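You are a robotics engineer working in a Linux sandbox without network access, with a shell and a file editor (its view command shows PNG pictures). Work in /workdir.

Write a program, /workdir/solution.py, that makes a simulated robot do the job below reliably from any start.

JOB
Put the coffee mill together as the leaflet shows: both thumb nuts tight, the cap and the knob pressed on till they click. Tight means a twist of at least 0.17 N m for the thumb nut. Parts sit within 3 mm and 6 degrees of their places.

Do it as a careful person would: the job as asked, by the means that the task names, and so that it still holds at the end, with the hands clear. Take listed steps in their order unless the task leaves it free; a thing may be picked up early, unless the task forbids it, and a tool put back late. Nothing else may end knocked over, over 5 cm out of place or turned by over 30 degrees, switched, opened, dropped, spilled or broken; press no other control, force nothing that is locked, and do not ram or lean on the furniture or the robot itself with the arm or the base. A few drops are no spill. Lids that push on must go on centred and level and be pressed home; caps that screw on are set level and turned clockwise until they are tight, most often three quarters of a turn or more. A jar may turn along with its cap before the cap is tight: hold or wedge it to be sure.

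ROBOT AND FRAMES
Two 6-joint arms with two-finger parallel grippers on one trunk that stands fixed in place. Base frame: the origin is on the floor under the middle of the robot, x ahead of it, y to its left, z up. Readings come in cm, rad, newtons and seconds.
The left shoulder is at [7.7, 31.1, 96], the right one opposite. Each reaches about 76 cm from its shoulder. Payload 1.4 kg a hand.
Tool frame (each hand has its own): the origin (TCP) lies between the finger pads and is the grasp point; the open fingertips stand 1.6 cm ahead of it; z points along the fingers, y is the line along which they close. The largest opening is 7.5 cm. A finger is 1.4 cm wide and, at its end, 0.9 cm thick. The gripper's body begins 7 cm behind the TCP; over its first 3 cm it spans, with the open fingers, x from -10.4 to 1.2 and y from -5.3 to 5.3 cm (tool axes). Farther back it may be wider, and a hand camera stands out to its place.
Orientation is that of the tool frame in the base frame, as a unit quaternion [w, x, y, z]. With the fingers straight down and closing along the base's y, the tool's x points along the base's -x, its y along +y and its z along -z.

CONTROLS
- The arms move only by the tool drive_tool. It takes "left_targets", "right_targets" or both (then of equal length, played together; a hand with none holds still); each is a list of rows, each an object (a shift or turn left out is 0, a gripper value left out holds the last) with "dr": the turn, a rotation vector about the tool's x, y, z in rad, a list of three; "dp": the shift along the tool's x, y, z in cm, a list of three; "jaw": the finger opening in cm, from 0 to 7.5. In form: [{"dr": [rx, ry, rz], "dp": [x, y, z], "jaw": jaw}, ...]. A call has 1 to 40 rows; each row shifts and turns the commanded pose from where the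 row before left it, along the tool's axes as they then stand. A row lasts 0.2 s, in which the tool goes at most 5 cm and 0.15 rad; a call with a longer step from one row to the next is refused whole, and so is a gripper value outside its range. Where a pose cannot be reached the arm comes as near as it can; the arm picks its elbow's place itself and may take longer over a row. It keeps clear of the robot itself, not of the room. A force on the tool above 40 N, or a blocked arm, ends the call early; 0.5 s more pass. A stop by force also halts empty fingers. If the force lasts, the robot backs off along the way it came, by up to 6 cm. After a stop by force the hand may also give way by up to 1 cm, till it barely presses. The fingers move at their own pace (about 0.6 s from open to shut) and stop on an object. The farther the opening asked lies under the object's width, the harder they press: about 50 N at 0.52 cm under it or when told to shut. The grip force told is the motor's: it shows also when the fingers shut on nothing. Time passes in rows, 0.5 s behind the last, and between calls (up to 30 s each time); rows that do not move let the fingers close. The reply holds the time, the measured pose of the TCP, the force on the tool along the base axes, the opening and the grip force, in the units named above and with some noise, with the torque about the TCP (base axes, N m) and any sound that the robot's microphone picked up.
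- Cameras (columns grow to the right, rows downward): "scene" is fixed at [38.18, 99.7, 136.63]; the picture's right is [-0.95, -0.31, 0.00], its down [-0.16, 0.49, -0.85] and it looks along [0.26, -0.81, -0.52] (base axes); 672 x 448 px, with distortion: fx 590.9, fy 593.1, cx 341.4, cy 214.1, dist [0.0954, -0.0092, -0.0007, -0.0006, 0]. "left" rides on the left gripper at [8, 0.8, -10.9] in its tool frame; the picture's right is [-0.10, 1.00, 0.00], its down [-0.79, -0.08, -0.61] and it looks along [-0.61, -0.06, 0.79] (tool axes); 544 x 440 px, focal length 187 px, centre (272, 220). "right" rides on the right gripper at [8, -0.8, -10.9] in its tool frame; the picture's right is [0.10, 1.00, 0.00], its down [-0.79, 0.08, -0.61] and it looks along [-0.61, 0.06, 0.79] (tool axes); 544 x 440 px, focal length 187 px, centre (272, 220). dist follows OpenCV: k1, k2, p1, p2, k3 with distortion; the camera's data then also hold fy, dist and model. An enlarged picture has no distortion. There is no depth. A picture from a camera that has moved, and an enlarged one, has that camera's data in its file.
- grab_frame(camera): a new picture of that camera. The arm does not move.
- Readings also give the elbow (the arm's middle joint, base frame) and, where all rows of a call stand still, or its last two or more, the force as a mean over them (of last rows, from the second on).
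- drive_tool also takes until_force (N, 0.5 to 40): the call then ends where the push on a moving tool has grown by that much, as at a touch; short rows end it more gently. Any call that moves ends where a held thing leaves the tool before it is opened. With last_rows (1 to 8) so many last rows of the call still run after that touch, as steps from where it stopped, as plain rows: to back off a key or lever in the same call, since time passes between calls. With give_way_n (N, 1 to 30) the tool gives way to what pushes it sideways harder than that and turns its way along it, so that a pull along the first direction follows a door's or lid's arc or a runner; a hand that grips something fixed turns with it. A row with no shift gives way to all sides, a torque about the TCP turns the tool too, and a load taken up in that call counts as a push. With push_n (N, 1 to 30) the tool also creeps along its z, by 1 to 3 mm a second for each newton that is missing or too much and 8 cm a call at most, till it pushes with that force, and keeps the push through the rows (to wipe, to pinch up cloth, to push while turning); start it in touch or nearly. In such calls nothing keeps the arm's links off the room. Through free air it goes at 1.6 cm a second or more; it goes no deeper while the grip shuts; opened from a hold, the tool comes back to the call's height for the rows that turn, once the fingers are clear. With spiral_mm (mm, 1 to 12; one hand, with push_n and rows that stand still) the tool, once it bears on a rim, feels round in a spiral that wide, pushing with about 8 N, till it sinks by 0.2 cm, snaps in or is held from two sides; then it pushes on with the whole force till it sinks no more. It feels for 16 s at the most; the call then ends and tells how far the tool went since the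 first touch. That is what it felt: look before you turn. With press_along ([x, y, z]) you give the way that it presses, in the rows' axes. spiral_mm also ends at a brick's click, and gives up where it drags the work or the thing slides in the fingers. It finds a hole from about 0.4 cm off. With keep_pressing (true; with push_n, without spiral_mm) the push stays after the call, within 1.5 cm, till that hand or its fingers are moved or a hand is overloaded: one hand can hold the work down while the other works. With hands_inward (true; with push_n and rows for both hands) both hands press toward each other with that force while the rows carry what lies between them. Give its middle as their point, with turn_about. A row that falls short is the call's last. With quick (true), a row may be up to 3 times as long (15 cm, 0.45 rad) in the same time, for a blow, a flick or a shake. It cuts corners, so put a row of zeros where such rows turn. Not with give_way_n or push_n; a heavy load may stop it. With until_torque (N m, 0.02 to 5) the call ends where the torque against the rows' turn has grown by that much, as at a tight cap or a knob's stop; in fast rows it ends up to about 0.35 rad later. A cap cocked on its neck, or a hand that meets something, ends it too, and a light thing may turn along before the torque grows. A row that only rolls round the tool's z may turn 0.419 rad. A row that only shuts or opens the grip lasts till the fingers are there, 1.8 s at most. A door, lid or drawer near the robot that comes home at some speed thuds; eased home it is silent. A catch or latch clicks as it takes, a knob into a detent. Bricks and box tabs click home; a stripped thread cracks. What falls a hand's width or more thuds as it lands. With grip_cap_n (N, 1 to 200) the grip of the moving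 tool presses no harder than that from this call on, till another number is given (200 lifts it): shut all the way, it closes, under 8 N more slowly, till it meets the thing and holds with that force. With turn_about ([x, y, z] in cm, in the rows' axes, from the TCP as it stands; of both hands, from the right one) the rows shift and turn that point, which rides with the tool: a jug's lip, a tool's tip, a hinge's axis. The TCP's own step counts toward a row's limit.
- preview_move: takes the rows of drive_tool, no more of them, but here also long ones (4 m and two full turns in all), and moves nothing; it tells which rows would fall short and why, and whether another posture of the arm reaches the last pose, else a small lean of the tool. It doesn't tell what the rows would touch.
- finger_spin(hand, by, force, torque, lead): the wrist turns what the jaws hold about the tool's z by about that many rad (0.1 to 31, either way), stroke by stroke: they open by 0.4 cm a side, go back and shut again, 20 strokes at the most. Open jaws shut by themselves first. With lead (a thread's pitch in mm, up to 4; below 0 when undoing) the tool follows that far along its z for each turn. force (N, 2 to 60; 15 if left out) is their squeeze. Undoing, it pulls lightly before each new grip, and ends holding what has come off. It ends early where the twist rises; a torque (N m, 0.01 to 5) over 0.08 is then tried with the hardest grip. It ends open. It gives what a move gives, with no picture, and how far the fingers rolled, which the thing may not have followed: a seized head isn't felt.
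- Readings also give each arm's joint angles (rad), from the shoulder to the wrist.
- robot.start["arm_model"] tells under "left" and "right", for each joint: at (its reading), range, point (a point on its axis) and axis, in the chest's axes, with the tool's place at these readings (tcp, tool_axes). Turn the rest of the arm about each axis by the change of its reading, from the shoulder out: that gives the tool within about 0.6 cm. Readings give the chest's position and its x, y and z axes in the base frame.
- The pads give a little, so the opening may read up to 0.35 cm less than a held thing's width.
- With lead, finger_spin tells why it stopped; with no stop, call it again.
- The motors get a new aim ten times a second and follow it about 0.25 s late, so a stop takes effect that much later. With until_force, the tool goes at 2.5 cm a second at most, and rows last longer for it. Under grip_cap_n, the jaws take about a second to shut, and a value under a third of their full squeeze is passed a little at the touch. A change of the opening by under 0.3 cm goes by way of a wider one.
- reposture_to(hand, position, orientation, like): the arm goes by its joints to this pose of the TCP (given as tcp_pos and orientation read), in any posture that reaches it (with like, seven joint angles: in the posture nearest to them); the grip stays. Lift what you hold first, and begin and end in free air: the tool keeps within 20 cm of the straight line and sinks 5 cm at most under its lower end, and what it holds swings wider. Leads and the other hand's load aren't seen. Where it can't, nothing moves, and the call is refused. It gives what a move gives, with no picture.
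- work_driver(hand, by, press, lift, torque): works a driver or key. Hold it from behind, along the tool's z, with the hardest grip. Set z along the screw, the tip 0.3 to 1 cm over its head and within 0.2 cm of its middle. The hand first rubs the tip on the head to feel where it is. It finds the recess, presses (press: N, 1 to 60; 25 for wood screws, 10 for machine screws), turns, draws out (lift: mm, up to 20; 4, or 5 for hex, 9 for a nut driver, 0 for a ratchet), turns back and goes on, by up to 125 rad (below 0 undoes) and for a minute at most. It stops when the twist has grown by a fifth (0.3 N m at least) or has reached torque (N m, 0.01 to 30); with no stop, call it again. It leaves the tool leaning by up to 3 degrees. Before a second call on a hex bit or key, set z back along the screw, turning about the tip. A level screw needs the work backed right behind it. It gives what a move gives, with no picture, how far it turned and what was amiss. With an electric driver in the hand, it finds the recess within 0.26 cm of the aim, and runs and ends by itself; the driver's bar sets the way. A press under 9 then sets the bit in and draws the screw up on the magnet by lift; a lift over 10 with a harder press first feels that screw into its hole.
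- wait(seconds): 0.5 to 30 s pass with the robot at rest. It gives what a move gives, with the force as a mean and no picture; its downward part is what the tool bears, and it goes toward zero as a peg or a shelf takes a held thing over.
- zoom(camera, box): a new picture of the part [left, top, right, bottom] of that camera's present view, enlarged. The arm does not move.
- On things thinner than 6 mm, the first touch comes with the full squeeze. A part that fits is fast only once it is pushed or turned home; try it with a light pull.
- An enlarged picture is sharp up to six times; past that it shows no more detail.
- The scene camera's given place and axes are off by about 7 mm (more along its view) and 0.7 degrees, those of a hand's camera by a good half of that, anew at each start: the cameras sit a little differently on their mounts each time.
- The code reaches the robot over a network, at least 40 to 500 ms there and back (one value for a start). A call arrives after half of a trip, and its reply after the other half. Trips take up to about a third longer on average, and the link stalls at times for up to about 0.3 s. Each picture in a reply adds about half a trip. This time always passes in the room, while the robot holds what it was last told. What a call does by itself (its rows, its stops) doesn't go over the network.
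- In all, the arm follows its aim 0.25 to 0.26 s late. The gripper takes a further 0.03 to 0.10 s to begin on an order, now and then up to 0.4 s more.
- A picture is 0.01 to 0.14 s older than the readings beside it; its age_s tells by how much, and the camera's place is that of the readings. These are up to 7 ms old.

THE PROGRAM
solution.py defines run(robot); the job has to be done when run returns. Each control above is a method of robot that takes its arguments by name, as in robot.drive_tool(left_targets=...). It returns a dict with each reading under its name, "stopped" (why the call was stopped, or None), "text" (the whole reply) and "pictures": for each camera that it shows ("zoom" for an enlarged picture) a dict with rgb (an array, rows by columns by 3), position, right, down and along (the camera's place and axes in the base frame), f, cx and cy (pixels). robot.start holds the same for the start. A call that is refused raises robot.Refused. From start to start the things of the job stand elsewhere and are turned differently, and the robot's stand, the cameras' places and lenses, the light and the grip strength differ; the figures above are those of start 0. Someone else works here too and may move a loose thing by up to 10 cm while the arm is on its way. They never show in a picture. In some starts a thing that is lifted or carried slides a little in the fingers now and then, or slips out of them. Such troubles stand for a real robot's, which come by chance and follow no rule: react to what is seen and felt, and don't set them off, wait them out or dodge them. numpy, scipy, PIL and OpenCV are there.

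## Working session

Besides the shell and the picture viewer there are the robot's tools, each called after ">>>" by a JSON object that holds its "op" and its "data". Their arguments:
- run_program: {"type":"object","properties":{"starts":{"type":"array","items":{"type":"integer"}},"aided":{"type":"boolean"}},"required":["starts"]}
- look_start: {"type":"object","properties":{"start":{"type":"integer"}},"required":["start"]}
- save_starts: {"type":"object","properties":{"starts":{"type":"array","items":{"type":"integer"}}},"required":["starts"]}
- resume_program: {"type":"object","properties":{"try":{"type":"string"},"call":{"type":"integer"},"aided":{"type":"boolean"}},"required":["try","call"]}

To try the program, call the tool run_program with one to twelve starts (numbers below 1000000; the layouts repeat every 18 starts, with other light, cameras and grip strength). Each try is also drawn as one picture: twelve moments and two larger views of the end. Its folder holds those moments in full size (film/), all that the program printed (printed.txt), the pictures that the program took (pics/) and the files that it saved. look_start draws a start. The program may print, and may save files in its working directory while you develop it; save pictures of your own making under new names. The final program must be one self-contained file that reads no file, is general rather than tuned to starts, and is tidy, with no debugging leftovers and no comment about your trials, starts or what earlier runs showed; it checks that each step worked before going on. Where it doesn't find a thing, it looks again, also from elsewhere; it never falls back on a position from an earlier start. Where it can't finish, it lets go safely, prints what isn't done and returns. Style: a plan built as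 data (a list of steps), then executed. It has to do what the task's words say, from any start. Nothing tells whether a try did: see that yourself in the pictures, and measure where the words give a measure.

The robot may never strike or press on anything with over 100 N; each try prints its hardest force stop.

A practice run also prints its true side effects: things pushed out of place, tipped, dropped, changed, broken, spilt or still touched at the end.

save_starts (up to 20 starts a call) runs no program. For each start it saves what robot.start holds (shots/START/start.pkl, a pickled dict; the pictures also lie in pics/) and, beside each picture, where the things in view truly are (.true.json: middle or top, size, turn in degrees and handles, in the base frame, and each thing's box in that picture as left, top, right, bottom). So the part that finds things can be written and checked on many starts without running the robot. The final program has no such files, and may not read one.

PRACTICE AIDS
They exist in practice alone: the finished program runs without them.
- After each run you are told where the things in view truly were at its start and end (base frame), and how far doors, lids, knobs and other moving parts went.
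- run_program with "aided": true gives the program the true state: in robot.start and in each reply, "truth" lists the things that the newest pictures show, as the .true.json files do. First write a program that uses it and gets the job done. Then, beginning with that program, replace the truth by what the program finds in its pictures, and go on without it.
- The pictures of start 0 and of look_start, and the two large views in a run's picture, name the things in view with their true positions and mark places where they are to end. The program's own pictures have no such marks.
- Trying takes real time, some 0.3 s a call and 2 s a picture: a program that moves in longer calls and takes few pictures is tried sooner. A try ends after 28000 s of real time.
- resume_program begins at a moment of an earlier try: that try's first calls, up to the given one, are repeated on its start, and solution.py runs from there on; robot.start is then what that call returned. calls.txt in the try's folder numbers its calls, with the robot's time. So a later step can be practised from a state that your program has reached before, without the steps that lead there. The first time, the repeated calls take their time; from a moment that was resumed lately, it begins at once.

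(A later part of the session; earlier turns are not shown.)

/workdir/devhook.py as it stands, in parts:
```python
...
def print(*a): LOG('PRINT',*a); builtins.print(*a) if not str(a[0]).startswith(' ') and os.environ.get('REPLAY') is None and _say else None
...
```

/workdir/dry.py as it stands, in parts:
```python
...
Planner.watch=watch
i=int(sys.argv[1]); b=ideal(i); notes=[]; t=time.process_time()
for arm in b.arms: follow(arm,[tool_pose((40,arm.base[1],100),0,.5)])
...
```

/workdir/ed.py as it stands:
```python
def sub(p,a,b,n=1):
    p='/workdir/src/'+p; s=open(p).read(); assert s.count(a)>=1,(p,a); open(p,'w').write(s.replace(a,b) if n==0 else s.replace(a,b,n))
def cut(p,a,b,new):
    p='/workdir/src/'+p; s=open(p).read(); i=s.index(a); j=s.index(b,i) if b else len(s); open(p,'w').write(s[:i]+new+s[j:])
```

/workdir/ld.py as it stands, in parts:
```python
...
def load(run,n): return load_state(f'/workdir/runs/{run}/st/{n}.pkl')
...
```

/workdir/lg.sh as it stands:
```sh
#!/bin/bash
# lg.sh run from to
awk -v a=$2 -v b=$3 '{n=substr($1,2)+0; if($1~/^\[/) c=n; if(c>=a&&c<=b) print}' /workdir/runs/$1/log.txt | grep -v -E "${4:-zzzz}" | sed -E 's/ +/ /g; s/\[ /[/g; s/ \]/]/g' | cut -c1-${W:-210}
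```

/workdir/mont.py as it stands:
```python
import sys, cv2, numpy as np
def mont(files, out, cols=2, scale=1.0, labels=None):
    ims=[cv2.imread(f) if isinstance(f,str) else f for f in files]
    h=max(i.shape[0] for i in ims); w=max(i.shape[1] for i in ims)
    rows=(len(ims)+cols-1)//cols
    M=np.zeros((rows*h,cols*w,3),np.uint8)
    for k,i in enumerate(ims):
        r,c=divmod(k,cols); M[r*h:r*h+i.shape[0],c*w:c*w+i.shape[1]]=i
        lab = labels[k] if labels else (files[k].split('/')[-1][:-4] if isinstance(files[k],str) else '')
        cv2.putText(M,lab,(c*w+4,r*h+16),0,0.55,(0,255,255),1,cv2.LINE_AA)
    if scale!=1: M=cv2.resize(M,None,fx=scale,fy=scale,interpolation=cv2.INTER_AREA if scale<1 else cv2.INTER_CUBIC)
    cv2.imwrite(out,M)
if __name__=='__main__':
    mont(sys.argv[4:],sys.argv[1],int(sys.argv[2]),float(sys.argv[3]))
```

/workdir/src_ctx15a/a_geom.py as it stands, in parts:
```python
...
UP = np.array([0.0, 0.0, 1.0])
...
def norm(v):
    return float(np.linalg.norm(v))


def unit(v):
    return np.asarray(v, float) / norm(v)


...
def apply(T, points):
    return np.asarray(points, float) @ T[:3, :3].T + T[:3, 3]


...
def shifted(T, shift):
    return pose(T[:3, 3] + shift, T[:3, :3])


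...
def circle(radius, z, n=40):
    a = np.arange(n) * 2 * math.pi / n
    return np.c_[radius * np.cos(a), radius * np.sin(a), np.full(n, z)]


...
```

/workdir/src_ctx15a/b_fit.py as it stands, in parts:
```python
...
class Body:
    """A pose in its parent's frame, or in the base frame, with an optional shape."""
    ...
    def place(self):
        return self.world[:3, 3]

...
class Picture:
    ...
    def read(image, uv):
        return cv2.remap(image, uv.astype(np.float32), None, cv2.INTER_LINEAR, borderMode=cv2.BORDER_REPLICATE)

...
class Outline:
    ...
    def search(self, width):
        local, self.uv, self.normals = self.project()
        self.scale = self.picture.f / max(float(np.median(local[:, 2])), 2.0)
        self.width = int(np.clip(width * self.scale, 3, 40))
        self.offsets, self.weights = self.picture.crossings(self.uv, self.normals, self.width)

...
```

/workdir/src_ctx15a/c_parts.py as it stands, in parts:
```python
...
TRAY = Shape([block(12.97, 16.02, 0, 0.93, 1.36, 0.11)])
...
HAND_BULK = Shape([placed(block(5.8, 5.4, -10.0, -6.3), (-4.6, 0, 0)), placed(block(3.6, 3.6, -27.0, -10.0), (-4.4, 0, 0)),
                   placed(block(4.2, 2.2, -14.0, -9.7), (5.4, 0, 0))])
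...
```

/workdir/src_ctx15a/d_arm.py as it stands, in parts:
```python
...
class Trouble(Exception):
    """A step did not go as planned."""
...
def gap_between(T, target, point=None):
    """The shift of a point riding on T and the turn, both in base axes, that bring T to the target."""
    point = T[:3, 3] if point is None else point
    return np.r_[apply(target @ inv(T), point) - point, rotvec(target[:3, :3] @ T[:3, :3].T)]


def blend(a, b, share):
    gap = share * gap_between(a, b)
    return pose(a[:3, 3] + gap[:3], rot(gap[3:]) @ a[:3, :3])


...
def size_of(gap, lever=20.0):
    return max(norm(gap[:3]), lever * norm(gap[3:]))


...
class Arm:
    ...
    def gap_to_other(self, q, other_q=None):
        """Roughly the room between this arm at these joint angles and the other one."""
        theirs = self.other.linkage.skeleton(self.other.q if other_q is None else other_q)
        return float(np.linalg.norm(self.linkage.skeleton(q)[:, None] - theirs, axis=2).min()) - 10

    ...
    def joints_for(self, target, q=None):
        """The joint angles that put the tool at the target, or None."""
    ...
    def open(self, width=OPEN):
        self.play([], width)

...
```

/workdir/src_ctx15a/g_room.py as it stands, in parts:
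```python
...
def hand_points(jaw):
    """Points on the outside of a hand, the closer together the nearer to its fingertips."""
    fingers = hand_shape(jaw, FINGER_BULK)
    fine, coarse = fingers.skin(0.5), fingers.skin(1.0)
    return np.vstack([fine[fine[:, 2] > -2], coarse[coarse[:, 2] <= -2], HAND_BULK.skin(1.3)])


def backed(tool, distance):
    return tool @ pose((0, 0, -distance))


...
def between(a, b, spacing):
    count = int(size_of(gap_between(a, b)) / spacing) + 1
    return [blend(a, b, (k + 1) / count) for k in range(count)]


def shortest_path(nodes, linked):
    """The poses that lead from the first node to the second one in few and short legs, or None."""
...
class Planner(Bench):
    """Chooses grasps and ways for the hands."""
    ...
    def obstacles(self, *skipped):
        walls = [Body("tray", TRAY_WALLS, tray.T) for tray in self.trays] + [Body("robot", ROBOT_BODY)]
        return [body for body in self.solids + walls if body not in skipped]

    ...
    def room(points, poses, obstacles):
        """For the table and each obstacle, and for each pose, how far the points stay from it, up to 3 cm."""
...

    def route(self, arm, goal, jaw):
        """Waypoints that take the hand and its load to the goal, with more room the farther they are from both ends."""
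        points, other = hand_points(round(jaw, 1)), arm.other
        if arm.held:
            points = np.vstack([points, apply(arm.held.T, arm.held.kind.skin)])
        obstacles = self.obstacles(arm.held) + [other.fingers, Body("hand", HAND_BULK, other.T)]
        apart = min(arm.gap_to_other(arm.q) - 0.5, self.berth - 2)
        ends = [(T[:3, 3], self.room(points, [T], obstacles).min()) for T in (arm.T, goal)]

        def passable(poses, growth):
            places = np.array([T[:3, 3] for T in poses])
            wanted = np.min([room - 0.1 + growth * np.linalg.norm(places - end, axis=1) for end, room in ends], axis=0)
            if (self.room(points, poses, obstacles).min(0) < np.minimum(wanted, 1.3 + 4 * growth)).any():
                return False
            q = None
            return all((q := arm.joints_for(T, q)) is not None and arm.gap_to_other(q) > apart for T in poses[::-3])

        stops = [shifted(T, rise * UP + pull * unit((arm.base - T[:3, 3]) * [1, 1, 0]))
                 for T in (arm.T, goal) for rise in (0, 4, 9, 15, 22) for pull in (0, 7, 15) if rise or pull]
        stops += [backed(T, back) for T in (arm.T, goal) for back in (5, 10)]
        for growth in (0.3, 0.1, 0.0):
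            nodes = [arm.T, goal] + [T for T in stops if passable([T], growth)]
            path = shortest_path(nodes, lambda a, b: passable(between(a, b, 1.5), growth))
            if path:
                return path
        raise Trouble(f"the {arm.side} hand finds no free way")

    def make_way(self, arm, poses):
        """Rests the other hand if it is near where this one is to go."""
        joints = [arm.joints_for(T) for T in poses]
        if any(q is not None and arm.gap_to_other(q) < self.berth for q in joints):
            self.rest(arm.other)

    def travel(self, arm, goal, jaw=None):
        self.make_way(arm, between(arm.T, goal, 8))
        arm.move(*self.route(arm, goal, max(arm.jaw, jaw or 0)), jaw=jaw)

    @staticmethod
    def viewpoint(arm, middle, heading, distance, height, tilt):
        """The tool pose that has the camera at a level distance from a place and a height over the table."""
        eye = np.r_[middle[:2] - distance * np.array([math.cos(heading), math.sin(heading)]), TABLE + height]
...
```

```bash
cd /workdir; W=200 ./lg.sh 025_start25 384 394 "learn|creep"; python - <<'E'
for r,a,b in (('139',626,648),('145',589,608)):
    rows=[l.split() for l in open(f'runs/040_start{r}/calls.txt') if l[0].isdigit()]
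    print(r,' '.join(f'{x[0]}:{x[3][0]}{float(x[1])-float(p[1]):.1f}' for p,x in zip(rows[a-2:b],rows[a-1:b])))
E
```

```text
[384 753s] play left 11 at [56.52 15.11 85.55] lag [-0.2 0.64 0.73 -0.24 0.64 0.29] sag [0. -0.14 0.09 -0.05 0.02 -0.] F [-3.4 -1.5 0.3] jaw 2.17
[384 753s] run 0.05 2.17 [-3.4 -1.5 0.3] [-0.02 -0.04 -0.09]
[385 758s] play left 12 at [55.71 14.69 85.71] lag [0.7 0.95 -1.02 1.08 0.79 0.72] sag [0. -0.14 0.09 -0.05 0.02 -0.] F [-2. 1.7 0.5] jaw 3.2
[386 763s] play left 11 at [56.52 15.19 85.6] lag [-0.11 0.93 0.16 0.23 0.89 0.14] sag [0. -0.14 0.09 -0.05 0.02 -0.] F [-1.4 -0.8 0.5] jaw 2.18
[386 763s] run 0.06 2.18 [-1.4 -0.8 0.5] [-0.02 0.03 -0.02]
[387 768s] play left 11 at [55.75 14.68 85.62] lag [0.81 0.83 -0.96 1.13 1.13 0.72] sag [0. -0.14 0.09 -0.05 0.02 -0.] F [-2.6 1.6 1.] jaw 3.16
[388 773s] play left 11 at [56.52 15.1 85.48] lag [-0.21 0.43 1.08 -0.63 0.66 0.54] sag [0. -0.14 0.09 -0.05 0.02 -0.] F [-2.1 -1.4 -0.5] jaw 2.2
[388 773s] run 0.05 2.2 [-2.1 -1.4 -0.5] [-0.02 -0.05 -0.12]
[389 778s] play left 12 at [55.81 14.69 85.75] lag [0.88 0.96 -0.8 0.91 1.26 0.83] sag [0. -0.14 0.09 -0.05 0.02 -0.] F [-1.7 0.7 0.4] jaw 3.17
[390 783s] play left 11 at [56.52 15.01 85.63] lag [-0.27 0.48 1.31 -0.82 0.77 0.31] sag [0. -0.14 0.09 -0.05 0.02 -0.] F [-2.2 -1.8 0.4] jaw 2.18
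[390 783s] run 0.09 2.18 [-2.2 -1.8 0.4] [-0.03 -0.15 0.05]
[391 788s] play left 12 at [54.15 15.02 85.44] lag [0.01 2.9 -1.96 -3.64 -0.13 2.67] sag [0. -0.14 0.09 -0.05 0.02 -0.] F [-15.9 3.8 10.6] jaw 3.13
[391 788s] PRINT tighten thumb nut: the fingers came off the thumb nut
[392 791s] TEXT ["left hand out of reach, approached as far as the arm can: row 1 (row 1: the arm can't take that pose from this posture; short by 0.0 cm and 0.087 rad)"] None
[392 791s] STATE thumb nut 392
[392 791s] === STEP tighten thumb nut
[392 791s] stroke left 59.999999999999986 -1.3262544647979855 -89.32625446479798
[392 791s] route left [[53.0, 18.0, 89.0]] cpu 0.8
[393 797s] play left 7 at [55. 16.79 88.85] lag [-0.72 -3.56 4.62 -0.02 -0.19 -1.] sag [0. -0.14 0.09 -0.05 0.02 -0.] F [-0.9 -1.3 -0.9] jaw 3.3
139 626:d2.1 627:r0.8 628:g0.1 629:z0.3 630:d4.5 631:d3.7 632:d4.4 633:d3.9 634:r0.8 635:d4.5 636:d2.0 637:d1.0 638:d1.3 639:r0.8 640:d1.1 641:d1.2 642:g0.2 643:z0.3 644:z0.3 645:g0.3 646:d5.3 647:g0.1 648:z0.3
145 589:d1.1 590:d2.6 591:g0.3 592:w1.6 593:g0.4 594:z0.6 595:d4.1 596:d2.2 597:d1.5 598:d1.5 599:r1.1 600:d1.4 601:d1.3 602:g0.4 603:z0.7 604:z0.6 605:g0.6 606:d4.8 607:g0.4 608:w1.5
```

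```bash
cd /workdir; export OMP_NUM_THREADS=1; python - <<'E'
import glob,re,collections
# waypoints of carrying routes in the logged runs, against the duster's x (which moves with the table)
import pickle
TR=pickle.load(open('truth0.pkl','rb'))
for run in sorted(glob.glob('runs/039_*')+glob.glob('runs/032_*')):
    n=int(run.split('start')[1]); L=TR[n%18]; du=[t['centre'][0] for t in L if t['name']=='duster']; mill=[t['centre'][0] for t in L if t['name']=='coffee mill']
    tr=[round(t['centre'][0]) for t in L if 'tray' in t['name']]
    out=[];held=False;step=''
    for l in open(run+'/log.txt'):
        if 'STEP' in l: step=l.split('STEP ')[1].split()[-1]; held=False
        if '] pick' in l: side=l.split('score')[0].split()[-1]; first=True
        if '  inspect' in l and not held and first: held=True; first=False
        if held and f'route {side}' in l:
            w=eval(l.split(side)[1].split('cpu')[0]); held=False
            if min(p[0] for p in w)<43: out.append(f'{step}{[tuple(int(x) for x in p) for p in w]}')
    print(n,n%18,'duster',du,'mill',mill,'trays',tr,' '.join(out).replace(' ',''))
E
python - <<'E'
import cv2,json,numpy as np
from mont import mont
ims=[]
for s in (140,148,141,143):
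    d=json.load(open(f'runs/040_start{s}/pics/000_scene.json')); im=cv2.imread(f'runs/040_start{s}/pics/000_scene.png')
    R=np.array([d['right'],d['down'],d['along']]); K=np.array([[d['f'],0,d['cx']],[0,d.get('fy',d['f']),d['cy']],[0,0,1]])
    for x,c in ((30,(0,0,255)),(35,(0,255,0)),(40,(255,0,0))):
        P=np.array([[x,y,74] for y in range(-40,60,4)],float); L=(P-d['position'])@R.T
        uv=cv2.projectPoints(L,np.zeros(3),np.zeros(3),K,np.array(d.get('dist',[0]*5),float))[0][:,0]
        for u,v in uv:
            if abs(u)<2000 and abs(v)<2000: cv2.circle(im,(int(u),int(v)),2,c,-1)
    ims.append(im)
mont(ims,'/tmp/a.png',2,1.0,['140','148','141','143'])
E
```

```text
108 0 duster [47.4] mill [51.6] trays [56] cup[(34,39,90),(38,11,80)]nut[(51,42,88),(36,-4,88),(41,-9,79)]ring[(42,-29,83),(48,8,102),(51,10,98)]
109 1 duster [47.4] mill [54.9] trays [54] cup[(41,43,85),(37,13,83),(41,13,80)]nut[(50,38,94),(40,-8,79)]nut[(39,-9,83),(55,7,89)]
110 2 duster [42.4] mill [51.9] trays [51] cup[(34,42,96),(38,16,79)]nut[(45,38,83),(34,-4,83),(39,-9,79)]ring[(42,-27,82),(51,14,102),(51,14,98)]
112 4 duster [42.4] mill [52.1] trays [49] cup[(33,11,95),(39,7,80)]nut[(34,-2,88),(39,-7,79)]nut[(38,34,85),(37,35,80)]nut[(34,-2,83),(39,-7,79)]
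114 6 duster [47.4] mill [54.9] trays [54] cup[(38,40,90),(43,12,80)]
116 8 duster [47.4] mill [52.8] trays [54] cup[(39,37,90),(39,6,80)]nut[(31,-1,88),(41,-12,79)]
117 9 duster [] mill [51.3] trays [51, 51] cup[(31,13,101),(37,9,79)]
119 11 duster [42.4] mill [52.1] trays [49] cup[(32,18,95),(38,15,80)]nut[(43,38,83),(39,-7,83),(41,-9,79)]
120 12 duster [42.4] mill [51.2] trays [51] cup[(32,15,95),(38,12,80)]nut[(47,40,88),(35,2,88),(40,-2,79)]ring[(40,-20,83),(51,16,102),(51,16,98)]
122 14 duster [47.4] mill [52.6] trays [54] cup[(33,38,90),(39,9,80)]nut[(50,35,83),(37,1,88),(47,-9,79)]nut[(40,8,82),(47,-2,93),(53,2,89)]
123 15 duster [47.4] mill [52.7] trays [54] cup[(33,6,95),(38,2,80)]nut[(31,-4,94),(40,-16,79)]ring[(41,-32,83),(49,1,102),(52,3,98)]
124 16 duster [47.4] mill [53.5] trays [55] cup[(41,35,85),(33,7,89),(39,3,80)]nut[(31,-4,88),(40,-16,79)]
125 17 duster [42.4] mill [50.2] trays [49] cup[(36,17,95),(36,17,80)]nut[(45,42,94),(36,-2,79)]ring[(37,-17,83),(50,20,102),(50,20,98)]
126 0 duster [47.4] mill [51.6] trays [56] cup[(35,39,90),(37,11,79)]nut[(53,41,88),(35,-4,88),(40,-9,79)]ring[(41,-29,83),(48,7,101),(51,9,98)]
127 1 duster [47.4] mill [54.9] trays [54] cup[(41,43,85),(37,13,83),(41,13,80)]nut[(50,38,94),(40,-9,79)]ring[(42,-26,82),(50,14,101),(54,14,98)]
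128 2 duster [42.4] mill [51.9] trays [51] cup[(34,42,96),(38,16,80)]nut[(38,29,88),(39,-9,79)]ring[(42,-26,83),(50,15,102),(50,15,98)]
129 3 duster [47.4] mill [53.0] trays [54] cup[(32,13,95),(38,9,80)]nut[(47,38,88),(37,-3,83),(42,-8,79)]
130 4 duster [42.4] mill [52.1] trays [49] cup[(33,11,94),(39,7,79)]nut[(42,38,88),(39,-7,79)]ring[(42,-24,83),(51,11,102),(51,11,98)]
131 5 duster [42.4] mill [52.2] trays [48] cup[(32,16,95),(38,13,80)]nut[(45,39,88),(34,-6,79)]ring[(36,-24,83),(52,11,102),(52,11,98)]cap[(42,-11,87),(49,12,102),(52,11,98)]
132 6 duster [47.4] mill [54.9] trays [54] cup[(38,40,90),(43,12,80)]nut[(34,-3,83),(44,-14,79)]
133 7 duster [47.4] mill [55.1] trays [53] cup[(35,15,95),(41,11,80)]nut[(49,34,83),(32,-2,83),(41,-14,79)]ring[(42,-34,83),(51,4,101),(54,7,98)]
134 8 duster [47.4] mill [52.8] trays [54] cup[(41,37,90),(39,6,79)]nut[(51,34,83),(36,-7,83),(40,-12,79)]ring[(42,-32,83),(49,1,102),(52,3,98)]crank[(41,-13,83),(53,5,102),(53,5,98)]
135 9 duster [] mill [51.3] trays [51, 51] cup[(31,13,102),(37,10,80)]nut[(47,38,88),(34,-3,83),(39,-9,79)]ring[(40,-26,83),(50,11,102),(50,11,98)]
136 10 duster [42.4] mill [51.5] trays [53] cup[(31,14,102),(37,11,80)]nut[(44,43,88),(35,-1,83),(40,-7,79)]ring[(40,-24,82),(50,14,102),(50,14,98)]
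```

View /tmp/a.png

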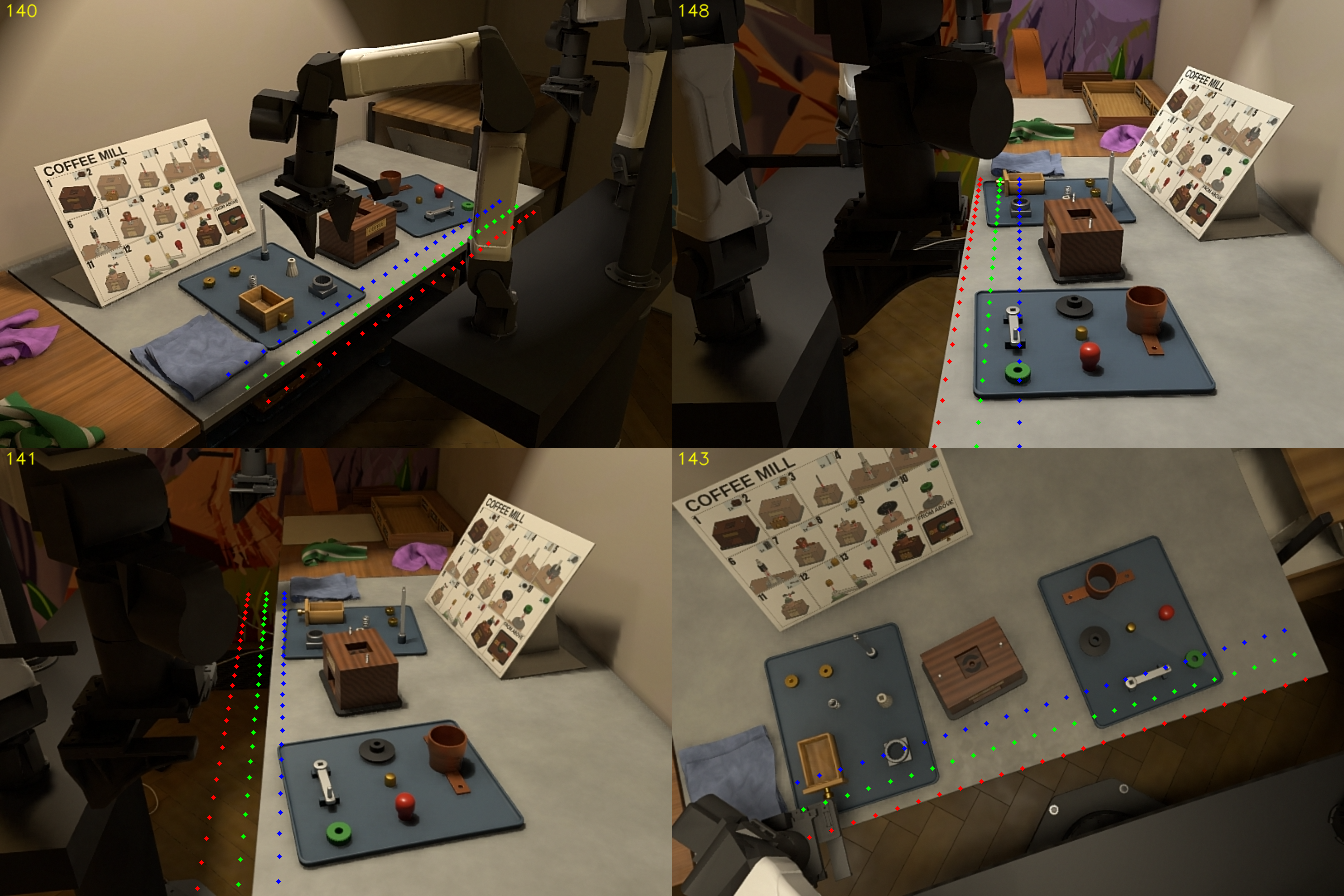

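```bash
cd /workdir; export OMP_NUM_THREADS=1; python - <<'E'
exec(open('/workdir/ed.py').read())
sub('g_room.py','''        """Waypoints that take the hand and its load to the goal, with more room the farther they are from both ends."""
        points, other = hand_points(round(jaw, 1)), arm.other
        if arm.held:
            points = np.vstack([points, apply(arm.held.T, arm.held.kind.skin)])
''','''        """Waypoints that take the hand and its load to the goal, with more room the farther they are from both ends.

        A load stays over the table if it can: no nearer to the robot than the trays, or than where it starts or ends.
        """
        points, other, front = hand_points(round(jaw, 1)), arm.other, -math.inf
        load = apply(arm.held.T, arm.held.shape.middle) if arm.held else np.zeros(3)
        stops = [shifted(T, rise * UP + pull * unit((arm.base - T[:3, 3]) * [1, 1, 0]))
                 for T in (arm.T, goal) for rise in (0, 4, 9, 15, 22) for pull in (0, 7, 15) if rise or pull]
        stops += [backed(T, back) for T in (arm.T, goal) for back in (5, 10)]
        if arm.held:
            points = np.vstack([points, apply(arm.held.T, arm.held.kind.skin)])
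            front = min(np.mean([tray.place[0] for tray in self.trays]) - TRAY.high[0], *(apply(T, load)[0] for T in (arm.T, goal)))
            stops += [shifted(T, (front - 0.4 - apply(T, load)[0], 0, rise))
                      for T in [blend(arm.T, goal, share) for share in np.linspace(0, 1, 5)] for rise in (0, 3, 6)]
''')
sub('g_room.py','''        def passable(poses, growth):
''','''        def passable(poses, growth, overhang):
            if min(apply(T, load)[0] for T in poses) < front - overhang:
                return False
''')
sub('g_room.py','''        stops = [shifted(T, rise * UP + pull * unit((arm.base - T[:3, 3]) * [1, 1, 0]))
                 for T in (arm.T, goal) for rise in (0, 4, 9, 15, 22) for pull in (0, 7, 15) if rise or pull]
        stops += [backed(T, back) for T in (arm.T, goal) for back in (5, 10)]
        for growth in (0.3, 0.1, 0.0):
            nodes = [arm.T, goal] + [T for T in stops if passable([T], growth)]
            path = shortest_path(nodes, lambda a, b: passable(between(a, b, 1.5), growth))
''','''        for demands in ((0.3, 1), (0.1, 1), (0.1, math.inf), (0.0, math.inf)):
            nodes = [arm.T, goal] + [T for T in stops if passable([T], *demands)]
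            path = shortest_path(nodes, lambda a, b: passable(between(a, b, 1.5), *demands))
''')
E
cat > /tmp/r.py <<'E'
s=open('/workdir/dry.py').read()
s=s.replace("i=int(sys.argv[1])","""_r=Planner.route
def route(s,arm,goal,jaw):
    t=time.process_time(); p=_r(s,arm,goal,jaw)
    if arm.held and size_of(gap_between(arm.T,goal))>8:
        pts=hand_points(round(jaw,1)); pts=np.vstack([pts,apply(arm.held.T,arm.held.kind.skin)])
        poses=[T for a,c in zip([arm.T]+p,p) for T in between(a,c,1.5)]
        mid=[T for T in poses if min(norm((T-E)[:3,3]) for E in (arm.T,goal))>8] or poses
        notes.append(str([tuple(int(x) for x in apply(T@arm.held.T,arm.held.shape.middle).round()) for T in [arm.T]+p]).replace(' ','')+'r%.1f c%.1f'%(s.room(pts,mid,s.obstacles(arm.held)).min(),time.process_time()-t))
    return p
Planner.route=route
i=int(sys.argv[1])""")
exec(s)
E
for k in 0 1; do (for i in $(seq $k 2 17); do STEPS=0,1 python /tmp/r.py $i | sed 's/rows.*cpu//'; done > /tmp/o$k.txt) & done; wait; sort -n /tmp/o0.txt /tmp/o1.txt | cut -c1-200
```

```text
0 ok  6 ds cup:l45(2.1) [(48,44,79),(38,28,84),(38,11,78)]r2.0 c3.4
1 ok  4 ds cup:l45(2.1) [(46,46,79),(41,38,85),(42,13,93),(41,13,84),(42,13,78)]r2.9 c1.8
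2 ok  3 ds cup:l45(2.1) [(44,45,79),(37,38,85),(37,31,84),(39,16,78)]r2.7 c0.7
3 ok  5 ds cup:l45(2.1) [(46,44,79),(39,26,84),(40,9,78)]r2.0 c2.5
4 ok  4 ds cup:l45(2.0) [(41,43,79),(36,25,84),(39,7,78)]r2.0 c1.6
5 ok  4 ds cup:l45(2.1) [(41,42,79),(34,40,94),(39,13,78)]r2.9 c0.9
6 ok  3 ds cup:l45(2.2) [(46,41,79),(41,34,85),(41,18,81),(43,11,78)]r2.8 c0.9
7 ok  3 ds cup:l45(2.2) [(46,41,79),(40,34,85),(40,26,84),(42,11,78)]r3.0 c0.9
8 ok  3 ds cup:l45(2.2) [(47,38,79),(39,30,85),(40,5,78)]r2.8 c0.7
9 ok  4 ds cup:l45(2.0) [(43,45,79),(38,10,93),(37,10,84),(38,10,78)]r2.7 c1.9
10 ok  8 ds cup:l45(2.0) [(41,47,79),(39,11,93),(39,11,78)]r2.2 c5.6
11 ok  4 ds cup:l45(2.1) [(42,45,79),(37,38,85),(37,30,84),(39,15,78)]r2.9 c0.7
12 ok  5 ds cup:l45(1.9) [(44,50,79),(38,41,85),(39,12,93),(38,12,84),(39,12,78)]r2.5 c2.9
13 ok  4 ds cup:l45(2.1) [(43,47,79),(37,39,85),(37,14,84),(38,14,78)]r2.7 c1.4
14 ok  7 ds cup:l45(2.1) [(47,42,79),(39,25,84),(39,9,78)]r2.1 c4.1
15 ok  9 ds cup:l45(2.0) [(46,37,79),(40,2,93),(40,2,78)]r2.0 c6.2
16 ok  4 ds cup:l45(2.1) [(46,36,79),(39,35,88),(40,3,78),(40,3,78)]r2.6 c1.5
17 ok  7 ds cup:l45(2.0) [(41,51,79),(36,34,84),(36,26,84),(37,18,82),(37,18,78)]r2.0 c3.4
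```

```bash
cd /workdir; export OMP_NUM_THREADS=1; python - <<'E'
exec(open('/workdir/ed.py').read())
cut('g_room.py','    def route(self, arm, goal, jaw):','    def make_way(','''    def route(self, arm, goal, jaw):
        """Waypoints that take the hand and its load to the goal, with more room the farther they are from both ends.

        If it can, a load stays low, and over the table: no nearer to the robot than the trays, or than it starts or ends.
        """
        points, other = hand_points(round(jaw, 1)), arm.other
        stops = [shifted(T, rise * UP + pull * unit((arm.base - T[:3, 3]) * [1, 1, 0]))
                 for T in (arm.T, goal) for rise in (0, 4, 9, 15, 22) for pull in (0, 7, 15) if rise or pull]
        stops += [backed(T, back) for T in (arm.T, goal) for back in (5, 10)]
        load, demands = np.zeros(3), [(0.3,), (0.1,), (0.0,)]
        if arm.held:
            points = np.vstack([points, apply(arm.held.T, arm.held.kind.skin)])
            load = apply(arm.held.T, arm.held.shape.middle)
            xs, _, zs = np.transpose([apply(T, load) for T in (arm.T, goal)])
            front = min(np.mean([tray.place[0] for tray in self.trays]) - TRAY.high[0], *xs) - 1
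            demands = [(0.3, front, max(zs) + 8), (0.15, front, max(zs) + 8), (0.2, front)] + demands[1:]
            stops += [shifted(T, (front + 0.5 - apply(T, load)[0], 0, rise))
                      for T in [blend(arm.T, goal, share) for share in np.linspace(0, 1, 5)] for rise in (0, 3, 6)]
        obstacles = self.obstacles(arm.held) + [other.fingers, Body("hand", HAND_BULK, other.T)]
        apart = min(arm.gap_to_other(arm.q) - 0.5, self.berth - 2)
        ends = [(T[:3, 3], self.room(points, [T], obstacles).min()) for T in (arm.T, goal)]

        def passable(poses, growth, nearest=-math.inf, highest=math.inf):
            if any(x < nearest or z > highest for x, _, z in (apply(T, load) for T in poses)):
                return False
            places = np.array([T[:3, 3] for T in poses])
            wanted = np.min([room - 0.1 + growth * np.linalg.norm(places - end, axis=1) for end, room in ends], axis=0)
            if (self.room(points, poses, obstacles).min(0) < np.minimum(wanted, 1.3 + 4 * growth)).any():
                return False
            q = None
            return all((q := arm.joints_for(T, q)) is not None and arm.gap_to_other(q) > apart for T in poses[::-3])

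        for demand in demands:
            nodes = [arm.T, goal] + [T for T in stops if passable([T], *demand)]
            path = shortest_path(nodes, lambda a, b: passable(between(a, b, 1.5), *demand))
            if path:
                return path
        raise Trouble(f"the {arm.side} hand finds no free way")

''')
E
sed -n '/def route/,/def travel/p' src/g_room.py | tail -14
for k in 0 1; do (for i in $(seq $k 2 17); do STEPS=0,1 python /tmp/r.py $i | sed 's/rows.*cpu//'; done > /tmp/o$k.txt) & done; wait; sort -n /tmp/o0.txt /tmp/o1.txt | cut -c1-200
for k in 0 1; do (for i in $(seq $k 2 11); do STEPS=9,10 python /tmp/r.py $i | sed 's/rows.*cpu//'; done > /tmp/o$k.txt) & done; wait; sort -n /tmp/o0.txt /tmp/o1.txt | cut -c1-260
```

```text
        for demand in demands:
            nodes = [arm.T, goal] + [T for T in stops if passable([T], *demand)]
            path = shortest_path(nodes, lambda a, b: passable(between(a, b, 1.5), *demand))
            if path:
                return path
        raise Trouble(f"the {arm.side} hand finds no free way")

    def make_way(self, arm, poses):
        """Rests the other hand if it is near where this one is to go."""
        joints = [arm.joints_for(T) for T in poses]
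        if any(q is not None and arm.gap_to_other(q) < self.berth for q in joints):
            self.rest(arm.other)

    def travel(self, arm, goal, jaw=None):
0 ok  6 ds cup:l45(2.1) [(48,44,79),(38,28,84),(38,11,78)]r2.1 c3.1
1 ok  6 ds cup:l45(2.1) [(46,46,79),(41,30,84),(41,22,81),(42,13,78)]r2.1 c2.8
2 ok  4 ds cup:l45(2.1) [(44,45,79),(37,38,85),(37,31,84),(39,16,78)]r2.6 c0.8
3 ok  6 ds cup:l45(2.1) [(46,44,79),(39,26,84),(40,9,78)]r2.1 c2.5
4 ok  4 ds cup:l45(2.0) [(41,43,79),(36,25,84),(39,7,78)]r2.0 c1.2
5 ok  4 ds cup:l45(2.1) [(41,42,79),(35,27,84),(39,13,82),(39,13,78)]r2.1 c1.2
6 ok  4 ds cup:l45(2.2) [(46,41,79),(41,34,85),(41,18,81),(43,11,78)]r2.8 c0.7
7 ok  4 ds cup:l45(2.2) [(46,41,79),(40,34,85),(40,26,84),(42,11,78)]r3.0 c0.9
8 ok  4 ds cup:l45(2.2) [(47,38,79),(39,30,85),(40,5,78)]r2.8 c0.9
9 ok  7 ds cup:l45(2.0) [(43,45,79),(37,27,84),(37,10,78),(38,10,78)]r1.9 c3.6
10 ok  11 ds cup:l45(2.0) [(41,47,79),(39,11,93),(38,11,84),(39,11,78)]r2.4 c7.9
11 ok  4 ds cup:l45(2.1) [(42,45,79),(37,38,85),(37,30,84),(39,15,78)]r2.9 c0.8
12 ok  15 ds cup:l45(1.9) [(44,50,79),(39,12,93),(38,12,84),(39,12,78)]r2.5 c11.3
13 ok  5 ds cup:l45(2.1) [(43,47,79),(37,31,84),(38,14,78)]r2.2 c2.0
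14 ok  3 ds cup:l45(2.1) [(47,42,79),(39,33,85),(39,9,81),(39,9,78)]r2.6 c1.1
15 ok  12 ds cup:l45(2.0) [(46,37,79),(40,2,93),(39,2,84),(40,2,78)]r2.4 c9.2
16 ok  5 ds cup:l45(2.1) [(46,36,79),(40,28,85),(40,3,81),(40,3,78)]r2.5 c1.6
17 ok  5 ds cup:l45(2.0) [(41,51,79),(35,34,84),(35,26,84),(37,18,82),(37,18,78)]r2.1 c2.0
0 ok  29 mb nut:l35(1.3) [(66,40,78),(41,28,81),(41,3,84),(42,-9,78)]r2.8 c5.5 mb nut:r40(1.2) [(42,-9,78),(51,2,92),(52,6,88)]r3.0 c1.3
1 ok  19 mb nut:l30(1.4) [(64,42,78),(41,30,81),(41,4,81),(41,-9,78)]r3.0 c3.9 mb nut:r50(1.0) [(41,-9,78),(50,5,88),(56,9,88)]r3.0 c0.7
2 ok  25 mb nut:l25(1.5) [(61,40,78),(46,38,82),(37,4,81),(38,-9,78)]r2.8 c4.3 mb nut:r40(1.4) [(38,-9,78),(49,5,92),(51,8,88)]r3.0 c1.0
3 ok  25 mb nut:l30(1.4) [(64,41,78),(57,39,82),(41,16,84),(42,-8,78)]r2.5 c3.3 mb nut:r40(1.7) [(42,-8,78),(52,0,92),(53,3,88)]r3.0 c1.4
4 ok  16 mb nut:l25(1.5) [(59,40,78),(36,17,84),(38,-7,78)]r3.0 c1.0 mb nut:r45(1.2) [(38,-7,78),(47,-1,88),(53,3,88)]r3.0 c0.4
5 ok  22 mb nut:l25(1.5) [(58,37,78),(35,26,84),(36,-6,78)]r3.0 c2.0 mb nut:r40(1.8) [(36,-6,78),(46,2,92),(52,6,88)]r3.0 c0.8
6 ok  15 mb nut:l30(1.3) [(63,37,78),(41,11,84),(42,-15,78)]r2.5 c1.2 mb nut:r40(1.6) [(42,-15,78),(50,-3,92),(52,-1,88)]r3.0 c1.0
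7 ok  19 mb nut:l30(1.4) [(63,37,78),(56,36,82),(40,11,84),(42,-14,78)]r3.0 c2.7 mb nut:r40(1.3) [(42,-14,78),(53,0,92),(54,3,88)]r3.0 c0.7
8 ok  16 mb nut:l35(1.1) [(65,36,78),(40,12,81),(40,0,81),(41,-13,78)]r2.7 c1.6 mb nut:r35(1.8) [(41,-13,78),(46,-6,88),(52,-3,88)]r3.0 c0.3
9 ok  17 mb nut:l25(1.5) [(61,41,78),(54,40,82),(37,16,84),(39,-9,78)]r2.8 c3.0 mb nut:r40(1.0) [(39,-9,78),(52,2,92),(52,5,88)]r3.0 c0.5
10 ok  14 mb nut:l30(1.4) [(58,43,78),(39,30,81),(39,6,81),(41,-6,78)]r2.8 c2.2 mb nut:r45(1.7) [(41,-6,78),(47,4,88),(53,8,88)]r3.0 c0.4
11 ok  14 mb nut:l25(1.5) [(59,41,78),(37,28,81),(37,3,81),(40,-9,78)]r3.0 c2.4 mb nut:r40(1.3) [(40,-9,78),(51,6,92),(52,9,88)]r3.0 c0.5
```

```bash
cd /workdir; python - <<'E'
import glob,re,collections
n=0
for run in sorted(glob.glob('runs/039_*')+glob.glob('runs/03[012]_*')+glob.glob('runs/02[6789]_*')):
    cur=None;seq=[]
    def flush():
        global n
        if cur and len(seq)>=3:
            n+=1
            zs=[s[2][2] for s in seq[:4]]
            if min(zs)<-0.33: print(run[5:8]+'_'+run[14:],cur[-12:],' '.join(f'{k}{v[3]:.0f}/{v[0]:.1f},{v[2]:.1f}' for k,_,v in seq[:4]))
    try: f=open(run+'/log.txt')
    except: continue
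    for l in f:
        if '] pick' in l: flush(); cur=l.split('pick ')[1].split(' score')[0].rsplit(' ',1)[0]; seq=[]
        if 'feed' in l: flush(); cur=None
        m=re.search(r'(inspect|sight).*inhand \[([^\]]*)\]',l)
        if m and cur: seq.append((m.group(1)[0],0,[float(x) for x in m.group(2).split()]))
print(n)
E
```

```text
027_79 spindle i1/-0.1,0.1 i8/-0.2,-0.4 s8/-0.0,-0.6 s-2/0.2,-0.8
027_81 crank i0/0.1,-0.3 i0/0.1,-0.3 s1/0.2,-0.3 s0/0.1,-0.3
027_82 grounds cup i-0/0.2,0.1 i2/0.2,-0.4 s2/0.2,-0.4 s0/0.2,-0.4
027_85 grounds cup i-0/-0.0,-0.2 i2/-0.1,-0.9 s2/-0.0,-0.9 s0/0.0,-0.9
027_86 ring burr i0/-0.0,-0.3 i0/-0.0,-0.3 s0/-0.0,-0.3 s3/0.1,-0.6
027_88 grounds cup i-0/-0.1,-0.0 i1/-0.1,-0.5 s1/-0.1,-0.5 s0/-0.1,-0.5
029_3 spindle i57/-0.1,-1.0 i1/0.8,-0.0 s3/0.6,-0.1 s0/0.6,-0.1
031_101 spindle i0/0.1,0.3 i10/0.2,-0.8 s5/0.1,-1.0 s-3/0.2,-1.3
031_102 setting ring i1/0.0,-0.3 i-0/0.2,-0.4 s-1/0.2,-0.4 s-0/0.2,-0.4
031_102 crank i1/0.1,-0.2 i1/0.2,-0.3 s1/0.2,-0.4 s1/0.2,-0.3
031_105 thumb nut i0/0.1,-0.2 i-3/0.5,-0.4 s-3/0.1,-0.2 i3/0.0,-0.2
031_107 coil spring i-1/0.1,-0.1 i12/0.8,-0.8 s11/0.5,-0.5 s-0/0.7,-0.5
031_90 grounds cup i0/0.2,0.1 i4/0.2,-0.7 s4/0.2,-0.7 s0/0.3,-0.7
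031_93 grounds cup i-0/0.0,-0.1 i1/-0.0,-0.5 s1/0.0,-0.5 s0/0.0,-0.5
031_97 coil spring i17/0.2,-0.1 i-15/0.2,-0.4 s-15/0.1,-0.4 s-1/-0.0,-0.4
032_108 coil spring i16/0.1,0.2 i5/0.3,-0.4 s5/0.3,-0.4 s-4/0.4,-0.2
032_108 setting ring i-0/0.7,-0.2 i4/0.6,-0.5 s4/0.5,-0.4 s0/0.5,-0.4
032_114 grounds cup i-0/0.2,-0.1 i2/0.1,-0.4 s1/0.1,-0.4 s0/0.2,-0.4
032_117 spindle i1/0.5,-0.7 i-2/0.6,-0.9 s-2/0.7,-1.0 s0/0.7,-1.0
032_119 hopper i0/-0.1,-0.5 i1/-0.1,-0.5 s1/-0.1,-0.5 s0/-0.1,-0.5
032_119 crank i1/-0.2,-0.3 i1/-0.1,-0.4 s2/-0.1,-0.4 s1/-0.1,-0.4
032_120 coil spring i-1/0.1,-0.6 i1/0.2,-0.6 s0/0.2,-0.6 s1/0.2,-0.6
032_120 thumb nut i0/-0.2,-0.2 i-2/-0.1,-0.5 s-1/-0.1,-0.5 s-1/-0.1,-0.5
032_122 spindle i-1/0.5,-0.9 i2/0.4,-0.8 s1/0.4,-0.9 s0/0.4,-0.9
032_122 thumb nut i0/0.0,-0.3 i0/-0.0,-0.3 s-0/0.1,-0.4 s0/0.1,-0.4
039_125 setting ring i-0/0.3,-0.3 i-1/0.6,-0.4 s0/0.3,-0.3 s0/0.3,-0.2
039_125 crank i1/0.1,-0.3 i1/0.2,-0.3 s1/0.2,-0.4 s0/0.2,-0.3
039_128 ring burr i-0/-0.1,-0.3 i1/-0.1,-0.3 s1/-0.0,-0.4 s-0/0.0,-0.4
039_128 hopper cover i-0/0.0,-0.5 i0/0.0,-0.5 s-0/0.1,-0.5 s-0/0.1,-0.5
039_129 coil spring i2/0.1,-0.1 i10/0.9,-0.6 s11/0.7,-0.4 s-1/0.7,-0.2
039_129 crank i3/0.1,-0.3 i-1/0.3,-0.4 s-2/0.3,-0.4 s0/0.3,-0.4
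039_134 setting ring i0/0.4,-0.3 i-1/0.7,-0.4 s-0/0.5,-0.3 s0/0.4,-0.3
584
```

```bash
cd /workdir; python - <<'E'
import cv2,glob
from mont import mont
run='040_start145'
rows=[l.split() for l in open(f'runs/{run}/calls.txt') if l[0].isdigit()]
s=''.join({'drive_tool':'d','grab_frame':'g','zoom':'z','wait':'w','reposture_to':'R'}.get(r[3],'?') for r in rows)
print(s[1000:])
gs=[r for r in rows if r[3] in('grab_frame','zoom')]
fs=sorted([f for f in glob.glob(f'runs/{run}/pics/*.png') if not f.split('/')[-1].startswith('000')],key=lambda f:int(f.split('/')[-1].split('_')[0]))
L=[(int(r[0]),f) for r,f in zip(gs,fs) if int(r[0])>1040]
print([(n,f.split('/')[-1][:-4]) for n,f in L])
L=L[-24:]
mont([cv2.imread(f)[::-1,::-1].copy() for n,f in L],'/tmp/a.png',6,0.52,[f'{n} '+f.split('/')[-1][:-4] for n,f in L])
E
```

```text
ddddddddddzddddgzzdgzzdgzzddddRddgzzgdgwgzRdddddzdddgzgzgzzzdddgzzzddddddddddddgzzzdddddddddddddddgwgzzzdgzzzdddRddggzzggzzgdd
[(1041, '1106_right'), (1042, '1107_zoom'), (1049, '1114_zoom'), (1053, '1118_left'), (1054, '1119_zoom'), (1055, '1120_right'), (1056, '1121_zoom'), (1057, '1122_right'), (1058, '1123_zoom'), (1059, '1124_zoom'), (1060, '1125_zoom'), (1064, '1130_right'), (1065, '1131_zoom'), (1066, '1132_zoom'), (1067, '1133_zoom'), (1080, '1146_right'), (1081, '1147_zoom'), (1082, '1148_zoom'), (1083, '1149_zoom'), (1099, '1165_right'), (1101, '1167_right'), (1102, '1168_zoom'), (1103, '1169_zoom'), (1104, '1170_zoom'), (1106, '1172_right'), (1107, '1173_zoom'), (1108, '1174_zoom'), (1109, '1175_zoom'), (1116, '1182_right'), (1117, '1183_right'), (1118, '1184_zoom'), (1119, '1185_zoom'), (1120, '1186_right'), (1121, '1187_right'), (1122, '1188_zoom'), (1123, '1189_zoom'), (1124, '1190_right')]
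```

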